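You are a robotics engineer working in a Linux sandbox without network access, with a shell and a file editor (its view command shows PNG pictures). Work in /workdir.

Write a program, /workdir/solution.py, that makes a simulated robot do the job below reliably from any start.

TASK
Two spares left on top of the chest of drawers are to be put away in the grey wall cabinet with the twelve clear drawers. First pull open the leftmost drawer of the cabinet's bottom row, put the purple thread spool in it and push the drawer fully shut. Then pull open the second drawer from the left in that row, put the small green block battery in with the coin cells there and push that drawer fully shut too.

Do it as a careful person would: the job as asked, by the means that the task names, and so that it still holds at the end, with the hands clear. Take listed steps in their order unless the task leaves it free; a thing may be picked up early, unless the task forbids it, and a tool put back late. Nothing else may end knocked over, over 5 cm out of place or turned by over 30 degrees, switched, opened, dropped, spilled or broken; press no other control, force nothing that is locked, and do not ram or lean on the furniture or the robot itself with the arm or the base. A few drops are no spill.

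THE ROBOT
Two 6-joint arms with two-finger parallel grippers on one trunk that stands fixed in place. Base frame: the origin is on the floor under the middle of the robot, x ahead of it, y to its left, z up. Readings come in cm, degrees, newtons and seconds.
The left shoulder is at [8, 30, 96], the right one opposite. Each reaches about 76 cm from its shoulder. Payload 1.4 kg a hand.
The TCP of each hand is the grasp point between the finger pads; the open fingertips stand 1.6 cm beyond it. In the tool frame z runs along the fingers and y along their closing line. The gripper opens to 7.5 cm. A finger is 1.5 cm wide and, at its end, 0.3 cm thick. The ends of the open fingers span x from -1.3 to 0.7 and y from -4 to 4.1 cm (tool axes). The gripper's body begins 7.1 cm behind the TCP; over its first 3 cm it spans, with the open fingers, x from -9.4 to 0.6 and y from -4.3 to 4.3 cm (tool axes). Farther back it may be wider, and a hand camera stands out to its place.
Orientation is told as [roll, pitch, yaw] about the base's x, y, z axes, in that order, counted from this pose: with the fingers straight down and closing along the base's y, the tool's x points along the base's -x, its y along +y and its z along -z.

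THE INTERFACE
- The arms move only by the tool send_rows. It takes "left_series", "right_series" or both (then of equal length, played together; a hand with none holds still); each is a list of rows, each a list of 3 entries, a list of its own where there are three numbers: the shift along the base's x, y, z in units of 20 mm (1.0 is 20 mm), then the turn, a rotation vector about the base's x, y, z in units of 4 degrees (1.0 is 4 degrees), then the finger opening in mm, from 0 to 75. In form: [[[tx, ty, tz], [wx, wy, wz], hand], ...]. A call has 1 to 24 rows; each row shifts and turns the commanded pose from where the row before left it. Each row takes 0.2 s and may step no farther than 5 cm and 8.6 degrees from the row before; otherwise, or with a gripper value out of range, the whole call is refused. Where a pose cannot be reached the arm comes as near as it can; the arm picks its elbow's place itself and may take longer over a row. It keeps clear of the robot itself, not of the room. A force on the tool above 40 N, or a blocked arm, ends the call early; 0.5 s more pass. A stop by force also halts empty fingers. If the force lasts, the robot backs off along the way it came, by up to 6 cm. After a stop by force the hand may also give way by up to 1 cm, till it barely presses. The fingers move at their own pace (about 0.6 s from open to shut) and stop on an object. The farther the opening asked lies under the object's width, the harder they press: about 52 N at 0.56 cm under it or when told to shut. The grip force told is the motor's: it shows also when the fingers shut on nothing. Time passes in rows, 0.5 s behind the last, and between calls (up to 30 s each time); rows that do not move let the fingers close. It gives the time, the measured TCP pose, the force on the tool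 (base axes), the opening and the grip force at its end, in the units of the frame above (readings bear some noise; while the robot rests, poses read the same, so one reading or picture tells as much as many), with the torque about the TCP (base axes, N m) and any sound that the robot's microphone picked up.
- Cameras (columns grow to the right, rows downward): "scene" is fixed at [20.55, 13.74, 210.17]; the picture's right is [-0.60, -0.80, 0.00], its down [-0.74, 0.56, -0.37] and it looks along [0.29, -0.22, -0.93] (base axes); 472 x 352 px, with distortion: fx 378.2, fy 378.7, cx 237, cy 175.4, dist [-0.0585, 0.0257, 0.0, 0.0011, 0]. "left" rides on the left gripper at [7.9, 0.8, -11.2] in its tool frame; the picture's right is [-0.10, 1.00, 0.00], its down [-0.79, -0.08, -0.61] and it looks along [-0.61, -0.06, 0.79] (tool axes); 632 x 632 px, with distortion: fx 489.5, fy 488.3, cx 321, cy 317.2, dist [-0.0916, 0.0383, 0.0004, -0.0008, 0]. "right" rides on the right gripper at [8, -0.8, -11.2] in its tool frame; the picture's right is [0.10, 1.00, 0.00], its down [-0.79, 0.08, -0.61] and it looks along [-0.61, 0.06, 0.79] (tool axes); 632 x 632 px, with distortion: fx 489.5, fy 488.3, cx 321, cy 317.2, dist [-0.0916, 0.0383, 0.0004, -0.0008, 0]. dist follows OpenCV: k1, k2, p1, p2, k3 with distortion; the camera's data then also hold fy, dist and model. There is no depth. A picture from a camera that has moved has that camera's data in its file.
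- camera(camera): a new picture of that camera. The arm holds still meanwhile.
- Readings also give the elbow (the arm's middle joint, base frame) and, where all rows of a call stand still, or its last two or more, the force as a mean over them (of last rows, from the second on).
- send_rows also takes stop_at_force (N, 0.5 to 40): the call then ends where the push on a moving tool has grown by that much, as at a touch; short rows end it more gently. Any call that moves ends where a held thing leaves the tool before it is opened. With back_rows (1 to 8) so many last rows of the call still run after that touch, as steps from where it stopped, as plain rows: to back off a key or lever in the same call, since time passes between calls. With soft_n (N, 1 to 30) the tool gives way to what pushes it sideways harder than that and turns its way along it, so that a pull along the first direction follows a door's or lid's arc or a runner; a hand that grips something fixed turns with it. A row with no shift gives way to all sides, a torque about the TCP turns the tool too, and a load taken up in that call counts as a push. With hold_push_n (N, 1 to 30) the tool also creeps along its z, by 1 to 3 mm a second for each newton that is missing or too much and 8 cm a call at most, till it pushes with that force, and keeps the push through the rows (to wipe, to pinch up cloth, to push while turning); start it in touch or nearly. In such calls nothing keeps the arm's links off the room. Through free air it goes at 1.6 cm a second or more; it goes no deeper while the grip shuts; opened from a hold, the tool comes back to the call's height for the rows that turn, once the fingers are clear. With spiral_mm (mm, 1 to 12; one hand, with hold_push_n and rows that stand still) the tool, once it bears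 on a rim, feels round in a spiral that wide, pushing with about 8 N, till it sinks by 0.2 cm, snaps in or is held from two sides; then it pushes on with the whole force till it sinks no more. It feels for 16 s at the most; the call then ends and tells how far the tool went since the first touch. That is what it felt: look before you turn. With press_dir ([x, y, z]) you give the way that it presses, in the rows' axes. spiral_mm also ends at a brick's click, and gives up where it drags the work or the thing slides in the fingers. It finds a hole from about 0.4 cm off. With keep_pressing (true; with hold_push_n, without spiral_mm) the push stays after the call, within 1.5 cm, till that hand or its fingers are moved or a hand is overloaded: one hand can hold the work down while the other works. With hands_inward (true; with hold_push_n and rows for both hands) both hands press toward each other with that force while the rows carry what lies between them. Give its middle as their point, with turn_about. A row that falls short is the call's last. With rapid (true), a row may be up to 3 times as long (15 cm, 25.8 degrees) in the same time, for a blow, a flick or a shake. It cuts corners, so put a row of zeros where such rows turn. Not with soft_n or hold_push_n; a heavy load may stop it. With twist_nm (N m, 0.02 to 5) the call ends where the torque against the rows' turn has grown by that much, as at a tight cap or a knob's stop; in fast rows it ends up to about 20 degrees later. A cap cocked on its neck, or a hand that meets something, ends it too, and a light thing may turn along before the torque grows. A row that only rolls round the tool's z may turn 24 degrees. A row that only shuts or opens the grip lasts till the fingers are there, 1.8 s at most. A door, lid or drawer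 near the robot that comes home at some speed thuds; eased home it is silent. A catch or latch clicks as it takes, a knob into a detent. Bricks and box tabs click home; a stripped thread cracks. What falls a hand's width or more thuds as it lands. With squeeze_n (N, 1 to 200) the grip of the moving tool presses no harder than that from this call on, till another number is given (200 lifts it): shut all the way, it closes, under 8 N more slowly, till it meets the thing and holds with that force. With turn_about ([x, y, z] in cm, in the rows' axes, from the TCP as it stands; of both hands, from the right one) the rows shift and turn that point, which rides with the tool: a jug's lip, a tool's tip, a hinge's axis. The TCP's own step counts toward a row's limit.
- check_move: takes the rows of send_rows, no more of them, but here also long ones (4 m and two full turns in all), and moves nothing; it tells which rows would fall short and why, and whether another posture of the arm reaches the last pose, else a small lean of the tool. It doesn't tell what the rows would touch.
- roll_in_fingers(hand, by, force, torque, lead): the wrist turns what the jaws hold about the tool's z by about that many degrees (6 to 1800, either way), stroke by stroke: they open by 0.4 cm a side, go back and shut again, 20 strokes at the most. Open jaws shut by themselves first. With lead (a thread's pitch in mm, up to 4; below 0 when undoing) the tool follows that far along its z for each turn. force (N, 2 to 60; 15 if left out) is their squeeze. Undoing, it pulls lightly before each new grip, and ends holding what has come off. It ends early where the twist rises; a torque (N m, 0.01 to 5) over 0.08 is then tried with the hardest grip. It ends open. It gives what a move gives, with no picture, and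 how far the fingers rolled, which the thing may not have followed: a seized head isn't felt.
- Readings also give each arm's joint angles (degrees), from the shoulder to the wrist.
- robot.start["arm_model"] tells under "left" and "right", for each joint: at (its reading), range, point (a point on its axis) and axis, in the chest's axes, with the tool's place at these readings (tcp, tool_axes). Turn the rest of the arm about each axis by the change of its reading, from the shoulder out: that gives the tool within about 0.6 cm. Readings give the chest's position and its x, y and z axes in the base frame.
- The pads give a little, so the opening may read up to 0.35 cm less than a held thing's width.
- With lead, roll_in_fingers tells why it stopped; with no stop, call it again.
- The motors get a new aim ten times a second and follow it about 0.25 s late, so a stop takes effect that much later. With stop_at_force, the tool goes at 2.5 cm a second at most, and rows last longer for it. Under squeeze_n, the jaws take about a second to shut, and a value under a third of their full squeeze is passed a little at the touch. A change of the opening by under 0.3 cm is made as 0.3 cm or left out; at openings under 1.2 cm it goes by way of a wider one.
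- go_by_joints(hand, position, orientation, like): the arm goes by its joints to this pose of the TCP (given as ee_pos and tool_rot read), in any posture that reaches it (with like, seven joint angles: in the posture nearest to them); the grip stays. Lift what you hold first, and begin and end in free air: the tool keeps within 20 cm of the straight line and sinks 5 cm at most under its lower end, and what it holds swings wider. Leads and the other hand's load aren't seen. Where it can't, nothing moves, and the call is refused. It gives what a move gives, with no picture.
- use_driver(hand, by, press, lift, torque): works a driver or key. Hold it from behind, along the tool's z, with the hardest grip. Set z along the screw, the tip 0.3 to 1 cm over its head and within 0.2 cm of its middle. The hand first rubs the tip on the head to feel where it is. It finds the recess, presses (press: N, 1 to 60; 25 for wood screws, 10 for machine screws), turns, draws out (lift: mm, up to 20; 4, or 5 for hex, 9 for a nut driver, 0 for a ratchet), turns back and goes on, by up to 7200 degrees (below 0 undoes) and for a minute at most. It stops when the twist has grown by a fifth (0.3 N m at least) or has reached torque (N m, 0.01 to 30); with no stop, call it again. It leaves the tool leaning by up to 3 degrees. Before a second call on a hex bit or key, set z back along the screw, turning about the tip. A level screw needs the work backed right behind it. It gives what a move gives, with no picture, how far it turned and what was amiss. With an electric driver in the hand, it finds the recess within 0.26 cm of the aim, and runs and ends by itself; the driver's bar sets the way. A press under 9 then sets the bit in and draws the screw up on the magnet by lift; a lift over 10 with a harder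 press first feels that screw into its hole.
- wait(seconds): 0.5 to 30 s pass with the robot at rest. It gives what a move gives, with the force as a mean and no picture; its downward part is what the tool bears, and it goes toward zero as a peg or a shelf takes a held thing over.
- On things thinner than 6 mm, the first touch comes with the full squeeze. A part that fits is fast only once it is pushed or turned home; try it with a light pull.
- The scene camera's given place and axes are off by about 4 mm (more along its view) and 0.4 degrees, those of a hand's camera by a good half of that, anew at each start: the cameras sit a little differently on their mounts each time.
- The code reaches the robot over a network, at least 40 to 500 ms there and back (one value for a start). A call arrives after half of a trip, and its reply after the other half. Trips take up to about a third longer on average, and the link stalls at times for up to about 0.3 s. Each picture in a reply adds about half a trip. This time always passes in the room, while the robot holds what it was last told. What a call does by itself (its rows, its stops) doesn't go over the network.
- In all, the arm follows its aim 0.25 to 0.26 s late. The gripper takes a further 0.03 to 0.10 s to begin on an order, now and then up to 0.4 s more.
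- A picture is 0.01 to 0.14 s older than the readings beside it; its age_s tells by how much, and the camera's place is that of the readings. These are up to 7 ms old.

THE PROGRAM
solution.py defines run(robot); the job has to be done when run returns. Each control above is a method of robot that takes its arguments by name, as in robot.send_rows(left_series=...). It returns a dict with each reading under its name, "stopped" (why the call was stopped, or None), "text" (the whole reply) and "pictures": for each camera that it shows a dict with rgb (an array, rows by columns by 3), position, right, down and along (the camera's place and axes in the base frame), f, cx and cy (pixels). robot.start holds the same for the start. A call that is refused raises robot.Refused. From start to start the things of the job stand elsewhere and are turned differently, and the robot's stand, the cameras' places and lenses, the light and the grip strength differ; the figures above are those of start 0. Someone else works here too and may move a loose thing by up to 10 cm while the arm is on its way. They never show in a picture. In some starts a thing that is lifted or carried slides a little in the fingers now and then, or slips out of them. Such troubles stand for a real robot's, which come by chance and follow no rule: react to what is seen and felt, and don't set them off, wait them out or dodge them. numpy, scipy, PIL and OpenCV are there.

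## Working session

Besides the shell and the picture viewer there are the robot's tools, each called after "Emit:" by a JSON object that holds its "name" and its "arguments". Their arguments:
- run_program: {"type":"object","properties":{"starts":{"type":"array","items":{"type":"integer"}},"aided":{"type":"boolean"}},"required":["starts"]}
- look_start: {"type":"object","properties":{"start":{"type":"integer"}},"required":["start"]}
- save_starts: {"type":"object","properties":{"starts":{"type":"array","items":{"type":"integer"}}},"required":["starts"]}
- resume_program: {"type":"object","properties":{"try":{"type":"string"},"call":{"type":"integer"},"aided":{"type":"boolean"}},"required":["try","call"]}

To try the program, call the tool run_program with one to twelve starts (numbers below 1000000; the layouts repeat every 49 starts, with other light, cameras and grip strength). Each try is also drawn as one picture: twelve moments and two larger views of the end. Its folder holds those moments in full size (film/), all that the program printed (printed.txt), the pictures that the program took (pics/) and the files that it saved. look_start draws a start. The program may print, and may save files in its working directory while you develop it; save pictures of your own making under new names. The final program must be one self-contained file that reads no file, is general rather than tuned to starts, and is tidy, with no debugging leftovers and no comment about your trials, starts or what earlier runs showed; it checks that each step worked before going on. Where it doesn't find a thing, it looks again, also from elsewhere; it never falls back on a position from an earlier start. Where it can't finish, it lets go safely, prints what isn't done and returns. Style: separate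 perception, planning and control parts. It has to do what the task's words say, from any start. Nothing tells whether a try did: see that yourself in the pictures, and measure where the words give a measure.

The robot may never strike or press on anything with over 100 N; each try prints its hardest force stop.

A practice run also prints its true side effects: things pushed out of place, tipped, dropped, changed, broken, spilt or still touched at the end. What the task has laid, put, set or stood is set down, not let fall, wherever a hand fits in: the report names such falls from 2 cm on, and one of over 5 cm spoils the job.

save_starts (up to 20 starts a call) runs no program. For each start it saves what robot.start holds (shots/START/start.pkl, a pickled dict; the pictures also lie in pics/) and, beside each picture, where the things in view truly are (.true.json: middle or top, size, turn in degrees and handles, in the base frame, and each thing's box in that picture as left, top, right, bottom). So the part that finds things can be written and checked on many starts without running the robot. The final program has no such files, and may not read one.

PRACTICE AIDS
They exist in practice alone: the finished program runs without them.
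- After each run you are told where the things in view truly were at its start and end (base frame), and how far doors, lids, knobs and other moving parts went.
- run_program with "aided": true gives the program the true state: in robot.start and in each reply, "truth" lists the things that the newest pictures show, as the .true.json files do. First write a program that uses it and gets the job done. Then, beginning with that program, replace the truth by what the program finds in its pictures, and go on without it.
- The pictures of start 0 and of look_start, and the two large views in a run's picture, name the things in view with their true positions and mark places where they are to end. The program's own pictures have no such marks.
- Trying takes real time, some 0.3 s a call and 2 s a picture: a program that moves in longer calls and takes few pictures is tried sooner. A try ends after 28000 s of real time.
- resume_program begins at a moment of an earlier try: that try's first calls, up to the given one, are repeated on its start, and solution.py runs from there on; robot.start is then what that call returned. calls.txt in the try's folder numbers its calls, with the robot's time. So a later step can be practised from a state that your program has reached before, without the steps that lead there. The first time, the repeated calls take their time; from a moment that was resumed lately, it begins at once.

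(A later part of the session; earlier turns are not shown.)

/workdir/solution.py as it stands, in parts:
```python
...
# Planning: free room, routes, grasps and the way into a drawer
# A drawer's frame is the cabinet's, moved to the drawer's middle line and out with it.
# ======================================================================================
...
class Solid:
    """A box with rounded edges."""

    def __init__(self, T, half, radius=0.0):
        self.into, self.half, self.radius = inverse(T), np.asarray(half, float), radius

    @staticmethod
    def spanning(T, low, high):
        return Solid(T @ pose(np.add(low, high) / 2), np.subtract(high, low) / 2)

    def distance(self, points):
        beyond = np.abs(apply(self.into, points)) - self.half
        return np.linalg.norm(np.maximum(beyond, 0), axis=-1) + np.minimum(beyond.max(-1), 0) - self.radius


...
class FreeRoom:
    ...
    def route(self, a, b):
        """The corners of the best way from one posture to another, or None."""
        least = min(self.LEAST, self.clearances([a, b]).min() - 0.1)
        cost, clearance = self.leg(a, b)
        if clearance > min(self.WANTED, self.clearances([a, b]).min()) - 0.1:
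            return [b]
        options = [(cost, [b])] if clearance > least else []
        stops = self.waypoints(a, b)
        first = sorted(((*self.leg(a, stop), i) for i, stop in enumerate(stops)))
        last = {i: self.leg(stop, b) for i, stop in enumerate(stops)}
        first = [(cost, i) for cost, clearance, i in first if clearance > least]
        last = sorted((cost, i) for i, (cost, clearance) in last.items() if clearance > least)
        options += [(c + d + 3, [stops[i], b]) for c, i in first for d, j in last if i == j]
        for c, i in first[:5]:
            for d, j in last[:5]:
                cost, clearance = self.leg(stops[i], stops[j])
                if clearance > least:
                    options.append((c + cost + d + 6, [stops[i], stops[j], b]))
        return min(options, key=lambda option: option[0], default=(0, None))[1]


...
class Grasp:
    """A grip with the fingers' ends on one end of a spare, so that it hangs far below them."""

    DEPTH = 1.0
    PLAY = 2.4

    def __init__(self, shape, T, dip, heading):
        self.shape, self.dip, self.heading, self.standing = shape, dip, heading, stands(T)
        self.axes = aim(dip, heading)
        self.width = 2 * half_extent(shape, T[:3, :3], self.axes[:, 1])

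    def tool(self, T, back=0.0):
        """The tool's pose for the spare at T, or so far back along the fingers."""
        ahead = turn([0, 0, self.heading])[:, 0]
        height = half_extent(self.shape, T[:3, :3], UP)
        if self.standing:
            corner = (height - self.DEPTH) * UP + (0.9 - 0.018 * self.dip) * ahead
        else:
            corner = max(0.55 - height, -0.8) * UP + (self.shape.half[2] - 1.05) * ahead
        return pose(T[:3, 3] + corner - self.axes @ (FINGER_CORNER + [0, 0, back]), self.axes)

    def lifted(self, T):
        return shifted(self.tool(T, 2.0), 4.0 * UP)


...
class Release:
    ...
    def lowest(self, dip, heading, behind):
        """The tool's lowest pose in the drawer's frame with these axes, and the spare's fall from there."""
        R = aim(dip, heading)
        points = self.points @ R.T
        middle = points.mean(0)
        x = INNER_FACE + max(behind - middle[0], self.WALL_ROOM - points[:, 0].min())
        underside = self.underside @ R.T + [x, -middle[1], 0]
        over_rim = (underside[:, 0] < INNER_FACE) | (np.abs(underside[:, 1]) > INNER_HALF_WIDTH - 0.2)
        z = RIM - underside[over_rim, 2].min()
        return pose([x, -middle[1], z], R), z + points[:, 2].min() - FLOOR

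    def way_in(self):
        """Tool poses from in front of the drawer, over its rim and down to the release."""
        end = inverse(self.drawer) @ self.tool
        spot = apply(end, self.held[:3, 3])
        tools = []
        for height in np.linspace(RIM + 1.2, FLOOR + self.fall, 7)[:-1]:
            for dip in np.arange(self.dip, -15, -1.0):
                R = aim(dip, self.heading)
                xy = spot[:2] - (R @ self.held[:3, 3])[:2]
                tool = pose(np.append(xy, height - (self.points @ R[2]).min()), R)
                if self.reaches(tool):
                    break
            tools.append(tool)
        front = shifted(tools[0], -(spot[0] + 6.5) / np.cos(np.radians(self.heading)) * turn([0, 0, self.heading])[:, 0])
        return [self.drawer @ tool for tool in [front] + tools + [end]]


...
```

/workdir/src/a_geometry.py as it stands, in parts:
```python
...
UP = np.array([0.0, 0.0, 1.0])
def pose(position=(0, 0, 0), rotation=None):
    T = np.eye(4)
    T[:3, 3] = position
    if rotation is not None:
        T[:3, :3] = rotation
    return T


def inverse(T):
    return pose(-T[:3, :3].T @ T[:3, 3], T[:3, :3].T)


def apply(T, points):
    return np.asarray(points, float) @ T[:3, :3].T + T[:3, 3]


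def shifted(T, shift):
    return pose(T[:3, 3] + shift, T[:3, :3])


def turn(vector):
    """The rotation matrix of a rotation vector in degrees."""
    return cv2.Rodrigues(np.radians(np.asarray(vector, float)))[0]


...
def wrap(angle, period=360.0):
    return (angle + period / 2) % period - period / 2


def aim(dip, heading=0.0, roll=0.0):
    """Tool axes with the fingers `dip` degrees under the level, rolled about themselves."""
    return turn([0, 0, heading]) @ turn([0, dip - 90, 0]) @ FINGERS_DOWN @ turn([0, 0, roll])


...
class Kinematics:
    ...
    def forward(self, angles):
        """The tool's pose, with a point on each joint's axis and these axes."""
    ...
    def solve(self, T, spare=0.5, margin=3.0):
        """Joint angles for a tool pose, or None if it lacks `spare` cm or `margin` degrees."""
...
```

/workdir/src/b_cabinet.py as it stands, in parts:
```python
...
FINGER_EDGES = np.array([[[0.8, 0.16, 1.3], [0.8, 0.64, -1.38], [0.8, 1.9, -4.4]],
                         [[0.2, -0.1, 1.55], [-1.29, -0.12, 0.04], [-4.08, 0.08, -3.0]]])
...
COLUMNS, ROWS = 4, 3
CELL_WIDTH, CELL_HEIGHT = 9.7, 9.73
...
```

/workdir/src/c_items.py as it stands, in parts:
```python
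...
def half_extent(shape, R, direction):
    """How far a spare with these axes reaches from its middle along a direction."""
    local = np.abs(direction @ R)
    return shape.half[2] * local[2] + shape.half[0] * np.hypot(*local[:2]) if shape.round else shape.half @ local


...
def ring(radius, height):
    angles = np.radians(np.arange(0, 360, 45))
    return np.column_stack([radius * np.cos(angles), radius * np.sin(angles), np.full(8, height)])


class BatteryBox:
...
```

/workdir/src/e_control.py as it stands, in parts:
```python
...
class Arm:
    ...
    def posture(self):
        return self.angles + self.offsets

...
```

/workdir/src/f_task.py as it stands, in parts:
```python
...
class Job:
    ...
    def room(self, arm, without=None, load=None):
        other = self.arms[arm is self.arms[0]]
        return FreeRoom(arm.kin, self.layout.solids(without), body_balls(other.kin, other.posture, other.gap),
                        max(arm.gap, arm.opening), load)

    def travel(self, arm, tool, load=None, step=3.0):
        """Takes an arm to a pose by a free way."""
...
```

```bash
cd /workdir && mkdir -p old && cp -r src old/src_v1 && cat > src/d_planning.py <<'E'


# ======================================================================================
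# Planning: what is known of the room, and free ways through it
# A drawer's frame is the cabinet's, moved to the drawer's middle line and out with it.
# ======================================================================================

TOP_HEIGHT = 86.0
TRAVEL = 12.5
TAB = np.array([-0.8, 0.0, 5.33])
INNER_FACE, INNER_HALF_WIDTH, FLOOR, RIM = 0.35, 4.15, 0.93, 9.1

FINGER_CORNER = np.array([0.8, 0.0, 1.35])
FINGER_END = np.array([0.5, 0.0, 1.6])
FINGER_BALLS = np.array([[0.35, 0.15, 1.0, 0.55], [-0.1, 0.25, 0.0, 0.9], [-0.2, 0.5, -1.6, 1.0],
                         [-1.7, 0.4, -1.6, 0.9], [-0.5, 1.0, -3.6, 1.3], [-3.0, 1.0, -3.8, 1.4],
                         [-0.6, 1.3, -5.8, 1.5], [-4.0, 1.3, -5.8, 1.6]])
HAND_BALLS = np.array([[x, y, -8.5, 1.9] for x in (-1.0, -4.4, -7.8) for y in (-4.0, 0.0, 4.0)]
                      + [[-4.4, 0, z, 3.2] for z in (-11.5, -15.0, -18.0)]
                      + [[8.1, y, -11.8, 1.6] for y in (-0.8, 0.8)] + [[x, 0, -12.5, 1.4] for x in (1, 4.5)])


class Solid:
    """A box with rounded edges."""

    def __init__(self, T, half, radius=0.0):
        self.into, self.half, self.radius = inverse(T), np.asarray(half, float), radius

    @staticmethod
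    def spanning(T, low, high):
        return Solid(T @ pose(np.add(low, high) / 2), np.subtract(high, low) / 2)

    def distance(self, points):
        beyond = np.abs(apply(self.into, points)) - self.half
        return np.linalg.norm(np.maximum(beyond, 0), axis=-1) + np.minimum(beyond.max(-1), 0) - self.radius


class Layout:
    """Where the cabinet, its drawers, the spares and the things beside them are."""

    def __init__(self, calibration):
        self.calibration = calibration
        self.travel = [0.0] * COLUMNS
        self.bystanders, self.spares = {}, {}

    @property
    def cabinet(self):
        return self.calibration.cabinet

    def on_top(self, x, y):
        """The point of the top under a place that is given in the cabinet's frame."""
        return np.append(apply(self.cabinet, [x, y, 0.0])[:2], TOP_HEIGHT)

    def may_hold_spare(self, place):
        """Whether a place lies on the top and outside the box."""
        x, y, _ = apply(inverse(self.cabinet), place)
        box = self.bystanders.get(BatteryBox)
        in_box = box is not None and np.all(np.abs(apply(inverse(box), place)[:2]) < BatteryBox.half[:2])
        return -40 < x < 8 and -50 < y < 35 and not in_box

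    def drawer(self, column):
        return self.cabinet @ pose([-self.travel[column], -(column + 0.5) * CELL_WIDTH, 0.0])

    def drawer_room(self, column):
        """The corners of the lower half of a drawer's open part."""
        return apply(self.drawer(column), [[x, y, z] for x in (0.0, TRAVEL) for y in (-4.5, 4.5) for z in (0.5, 5.5)])

    def furniture(self):
        """The cabinet, the room under it (which counts as taken), the wall and the open drawers."""
        if not self.calibration.known:
            return []
        width, height = COLUMNS * CELL_WIDTH, ROWS * CELL_HEIGHT
        return ([Solid.spanning(self.cabinet, [-1.7, -width - 0.6, -0.3], [16, 0.6, height + 0.6]),
                 Solid.spanning(self.cabinet, [-2.3, -width, -40], [16, 0, -5]),
                 Solid.spanning(self.cabinet, [15, -150, -100], [50, 150, 100])]
                + [Solid.spanning(self.drawer(column), [-1.7, -4.5, 0.2], [15, 4.5, RIM])
                   for column in range(COLUMNS) if self.travel[column] > 0])

    def loose_things(self, without=None):
        return ([Solid(T @ pose([0, 0, kind.half[2]]), kind.half, kind.radius) for kind, T in self.bystanders.items()]
                + [Solid(T, shape.half - 0.5, 0.5) for shape, T in self.spares.items() if shape is not without])


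def parked_tool(kinematics):
    return pose([27, 32 * kinematics.side, 110], aim(40))


def body_balls(kinematics, angles, gap, load=None):
    """Balls (x, y, z, radius) that cover an arm, its hand and a load (its pose in the tool's frame)."""
    tool, joints, axes = kinematics.forward(angles)
    finger = FINGER_BALLS + [0, gap / 2, 0, 0]
    balls = [finger, finger * [1, -1, 1, 1], HAND_BALLS]
    if load is not None:
        balls.append(np.column_stack([apply(load, [[0, 0, -0.9], [0, 0, 0.9]]), [1.6, 1.6]]))
    balls = np.vstack(balls)
    wrist = apply(tool, kinematics.wrist)
    motor = axes[4] * np.sign(axes[4] @ np.cross(wrist - joints[3], np.cross(UP, wrist - joints[1])))
    links = np.vstack([np.linspace(joints[1], joints[2], 7)[2:], np.linspace(joints[2], joints[3], 7)[1:],
                       (joints[3] + wrist) / 2, np.linspace(wrist, wrist + 7.0 * motor, 3)])
    return np.vstack([np.column_stack([apply(tool, balls[:, :3]), balls[:, 3]]),
                      np.column_stack([links, np.full(len(links), 3.8)])])


class FreeRoom:
    """Judges and plans an arm's moves, in true joint angles, while the other arm is parked."""

    WANTED, LEAST = 3.0, 0.3

    def __init__(self, kinematics, other, solids, gap, load=None):
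        self.kin, self.solids, self.gap, self.load = kinematics, solids, gap, load
        self.other = body_balls(other, other.solve(parked_tool(other)), 7.5)

    def clearances(self, postures, gap=None):
        """The least room round the arm in each posture. Room over the top counts double."""
        balls = np.array([body_balls(self.kin, angles, gap or self.gap, self.load) for angles in postures])
        middles, radii = balls[..., :3], balls[..., 3]
        to_other = np.linalg.norm(middles[:, :, None] - self.other[:, :3], axis=-1) - self.other[:, 3] - 2.0
        distances = np.min([solid.distance(middles) for solid in self.solids] + [to_other.min(-1)], axis=0)
        return np.minimum(distances - radii, 2 * (middles[..., 2] - radii - TOP_HEIGHT + 0.6)).min(axis=1)

    def clearance_at(self, tools, gap=None):
        """The least room round the arm at these poses; minus infinity if one is out of reach."""
        postures = [self.kin.solve(tool, 1.0, 4.0) for tool in tools]
        return -np.inf if any(angles is None for angles in postures) else self.clearances(postures, gap).min()

    def leg(self, a, b, least):
        """The cost of going straight by the joints; infinite with less room than `least`."""
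        length = np.linalg.norm((b - a) * [0.8, 0.8, 0.7, 0.4, 0.3, 0.15])
        clearances = self.clearances(np.linspace(a, b, int(length / 2.0) + 2))
        tightness = np.mean(np.maximum(self.WANTED - clearances, 0) ** 2)
        return length * (1 + 6 * tightness) if clearances.min() > least else np.inf

    def waypoints(self, a, b):
        """Postures above and behind both ends, and in the open room in front of the robot."""
        ends = [self.kin.forward(angles)[0] for angles in (a, b)]
        outward = lambda T: turn([0, 0, self.kin.bearing(T[:3, 3])])[:, 0]
        tools = [shifted(T, up * UP - back * outward(T))
                 for T in ends for back in (0, 6, 12) for up in (0, 6, 12) if back or up]
        y = 0.4 * (ends[0][1, 3] + ends[1][1, 3]) + 0.2 * self.kin.foot[1]
        tools += [pose([x, y, z], aim(dip, self.kin.bearing([x, y, z])))
                  for x in (28, 35, 42) for z in (102, 110, 118) for dip in (15, 45)]
        return [angles for angles in map(self.kin.solve, tools) if angles is not None]

    def route(self, a, b):
        """The corners of the best way from one posture to another, or None."""
        at_ends = self.clearances([a, b]).min()
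        if self.leg(a, b, min(self.WANTED, at_ends) - 0.1) < np.inf:
            return [b]
        least = min(self.LEAST, at_ends - 0.1)
        stops = self.waypoints(a, b)
        first = np.array([self.leg(a, stop, least) for stop in stops])
        last = np.array([self.leg(stop, b, least) for stop in stops])
        options = [(self.leg(a, b, least), [b])]
        options += [(cost + 3, [stop, b]) for cost, stop in zip(first + last, stops)]
        options += [(first[i] + self.leg(stops[i], stops[j], least) + last[j] + 6, [stops[i], stops[j], b])
                    for i in np.argsort(first)[:5] for j in np.argsort(last)[:5]]
        cost, corners = min(options, key=lambda option: option[0])
        return corners if cost < np.inf else None


def overlooks(kinematics, place):
    """Tool poses from which the hand's camera sees a place on the top closely, the best first."""
    bearing = kinematics.bearing(place)
    return [pose([*place[:2], TOP_HEIGHT + up] - back * turn([0, 0, bearing + aside])[:, 0], aim(58, bearing + aside))
            for back, up in ((10, 15), (15, 16), (20, 20)) for aside in (0, -25, 25)]


# ======================================================================================
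# Planning: grasps
# ======================================================================================

def heading_of(direction):
    return np.degrees(np.arctan2(direction[1], direction[0]))


def stands(T):
    return abs(T[2, 2]) > 0.8


def resting(shape, T):
    """The same pose at the height at which the spare rests on the top."""
    return pose([*T[:2, 3], TOP_HEIGHT + half_extent(shape, T[:3, :3], UP)], T[:3, :3])


class Grasp:
    """A grip with the fingers' ends on one end of a spare, so that it hangs far below them."""

    DEPTH, PLAY, STAND_OFF = 1.0, 2.4, 7.0

    def __init__(self, shape, T, dip, heading):
        self.shape, self.dip, self.heading, self.standing = shape, dip, heading, stands(T)
        self.axes = aim(dip, heading)
        self.width = 2 * half_extent(shape, T[:3, :3], self.axes[:, 1])

    def tool(self, T, back=0.0):
        """The tool's pose for the spare at T, or so far back along the fingers."""
        ahead = turn([0, 0, self.heading])[:, 0]
        height = half_extent(self.shape, T[:3, :3], UP)
        if self.standing:
            corner = (height - self.DEPTH) * UP + (0.9 - 0.018 * self.dip) * ahead
        else:
            corner = max(0.55 - height, -0.8) * UP + (self.shape.half[2] - 1.05) * ahead
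        return pose(T[:3, 3] + corner - self.axes @ (FINGER_CORNER + [0, 0, back]), self.axes)

    def lifted(self, T):
        return shifted(self.tool(T, 2.0), 4.0 * UP)

    def cost(self, room, T):
        """Grows with a lack of room round the arm and with a bend of the wrist."""
        tools = [self.tool(T, back) for back in (0.0, 2.0, 4.5, self.STAND_OFF)] + [self.lifted(T)]
        clearance = room.clearance_at(tools, self.width + self.PLAY)
        bend = wrap(self.heading - room.kin.bearing(T[:3, 3]))
        return 1.5 * max(2.5 - clearance, 0) ** 2 + (bend / 45) ** 2 if clearance > -0.3 else np.inf


def grasp_options(kinematics, shape, T):
    bearing = kinematics.bearing(T[:3, 3])
    if not stands(T):
        headings, dips = heading_of(T[:3, 2]) + np.array([0, 180]), (90, 80, 70, 60)
    else:
        headings = bearing + np.arange(-60, 61, 10) if shape.round else heading_of(T[:3, 0]) + np.arange(0, 360, 90)
        dips = (25, 30, 36, 44, 54, 66, 80)
    return [Grasp(shape, T, dip, heading) for heading in headings for dip in dips]


class Pick:
    """The best grasp of one arm, and whether the spare goes straight to its drawer or by way of
    a better place on the top."""

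    DETOUR_COST = 7.5

    def __init__(self, room, errand, T, drawer):
        T = resting(errand.shape, T)
        self.cost, self.grasp, self.direct = np.inf, None, False
        release_costs = {}
        for grasp in grasp_options(room.kin, errand.shape, T):
            cost = grasp.cost(room, T)
            if cost >= self.cost:
                continue
            if grasp.dip not in release_costs:
                held = inverse(grasp.tool(T)) @ T
                release_costs[grasp.dip] = Release(room.kin, drawer, errand, held, grasp.width).cost
            later = min(release_costs[grasp.dip], self.DETOUR_COST)
            if cost + later < self.cost:
                self.cost, self.grasp, self.direct = cost + later, grasp, later < self.DETOUR_COST


def resting_place(layout, room, grasp, T, next_arm):
    """A free spot for a spare that was taken at T, turned to suit the next arm.

    Gives the spare's pose there and the grasp that goes with it, or None."""
    T, things = resting(grasp.shape, T), layout.loose_things(grasp.shape)
    best, best_cost = None, np.inf
    for spot in (layout.on_top(x, y) for x in (-24, -20, -16) for y in range(-16, 13, 4)):
        elbow_room = min([thing.distance(spot) for thing in things] + [12.0])
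        for heading in next_arm.bearing(spot) + np.array([0, -90, 90] if grasp.standing else [0]):
            moved = pose([*spot[:2], T[2, 3]], turn([0, 0, heading - grasp.heading]) @ T[:3, :3])
            there = Grasp(grasp.shape, moved, grasp.dip, heading)
            cost = there.cost(room, moved) - elbow_room
            if elbow_room > 3.5 and cost < best_cost:
                best, best_cost = (moved, there), cost
    return best


# ======================================================================================
# Planning: the way into a drawer
# ======================================================================================

def surface_points(shape):
    if shape.round:
        return np.vstack([ring(shape.half[0], z) for z in (-shape.half[2], shape.half[2])])
    return np.array([[x, y, z] for x in (-1, 1) for y in (-1, 1) for z in (-1, 1)]) * shape.half


class Release:
    """Where to let a held spare go in an open drawer: as low and as upright as the arm's reach
    and the drawer's rim allow."""

    OPENING, WALL_ROOM, MOST_FALL = 0.9, 0.55, 4.5

    def __init__(self, kinematics, drawer, errand, held, width):
        self.kin, self.drawer, self.held, self.behind = kinematics, drawer, held, errand.behind
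        self.points = apply(held, surface_points(errand.shape))
        z = np.arange(FINGER_CORNER[2], -14, -0.2)
        outer = np.interp(-z, -FINGER_EDGES[0, :, 2], FINGER_EDGES[0, :, 1]) + (width + self.OPENING) / 2
        self.underside = np.vstack([np.column_stack([np.full(len(z), FINGER_CORNER[0]), side * outer, z])
                                    for side in (-1, 1)])
        self.cost = np.inf
        for heading in np.linspace(0, kinematics.bearing(drawer[:3, 3]), 5):
            for dip in np.arange(4.0, 36.0):
                tool, fall = self.lowest(aim(dip, heading))
                tilt = np.degrees(np.arccos(min(abs((tool @ held)[2, 2]), 1.0)))
                cost = fall + errand.tilt_cost * tilt
                if cost < self.cost and fall < self.MOST_FALL and self.reaches(tool):
                    self.cost, self.fall, self.tool, self.dip, self.heading = cost, fall, tool, dip, heading

    def reaches(self, tool):
        return self.kin.solve(self.drawer @ tool, 0.45, 2.0) is not None

    def lowest(self, axes):
        """The tool's lowest pose in the drawer's frame with these axes, and the spare's fall from there."""
        points = self.points @ axes.T
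        middle = points.mean(0)
        x = INNER_FACE + max(self.behind - middle[0], self.WALL_ROOM - points[:, 0].min())
        underside = self.underside @ axes.T + [x, -middle[1], 0]
        over_rim = (underside[:, 0] < INNER_FACE) | (np.abs(underside[:, 1]) > INNER_HALF_WIDTH - 0.2)
        z = max(RIM - underside[over_rim, 2].min(), FLOOR - points[:, 2].min())
        return pose([x, -middle[1], z], axes), z + points[:, 2].min() - FLOOR

    def with_foot_at(self, height):
        """The steepest pose in reach that has the spare over its place, with its foot at this height."""
        spot = apply(self.tool, self.held[:3, 3])
        for dip in np.arange(self.dip, -15, -1.0):
            axes = aim(dip, self.heading)
            xy = (spot - axes @ self.held[:3, 3])[:2]
            tool = pose([*xy, height - (self.points @ axes[2]).min()], axes)
            if self.reaches(tool):
                break
        return tool

    def before_drawer(self, tool):
        ahead = turn([0, 0, self.heading])[:, 0]
        return shifted(tool, -(tool[0, 3] + 7.0) / ahead[0] * ahead)

    def way_in(self):
        """Tool poses from in front of the drawer, over its rim and down to the release."""
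        down = [self.with_foot_at(height) for height in np.linspace(RIM + 1.2, FLOOR + self.fall, 7)[:-1]]
        return [self.drawer @ tool for tool in [self.before_drawer(down[0]), *down, self.tool]]

    def way_out(self):
        """Tool poses that take the empty fingers up over the rim and back."""
        raised = pose(self.tool[:3, 3] + 0.8 * UP - 1.2 * self.tool[:3, 2], self.tool[:3, :3])
        over_rim = pose([INNER_FACE + 1.0, raised[1, 3], RIM + 2.4], aim(self.dip - 5, self.heading))
        way = [raised, over_rim] if raised[0, 3] > over_rim[0, 3] else [shifted(over_rim, [raised[0, 3] - over_rim[0, 3], 0, 0])]
        return [self.drawer @ tool for tool in way + [self.before_drawer(way[-1])]]
E
```

```text
(no output)
```

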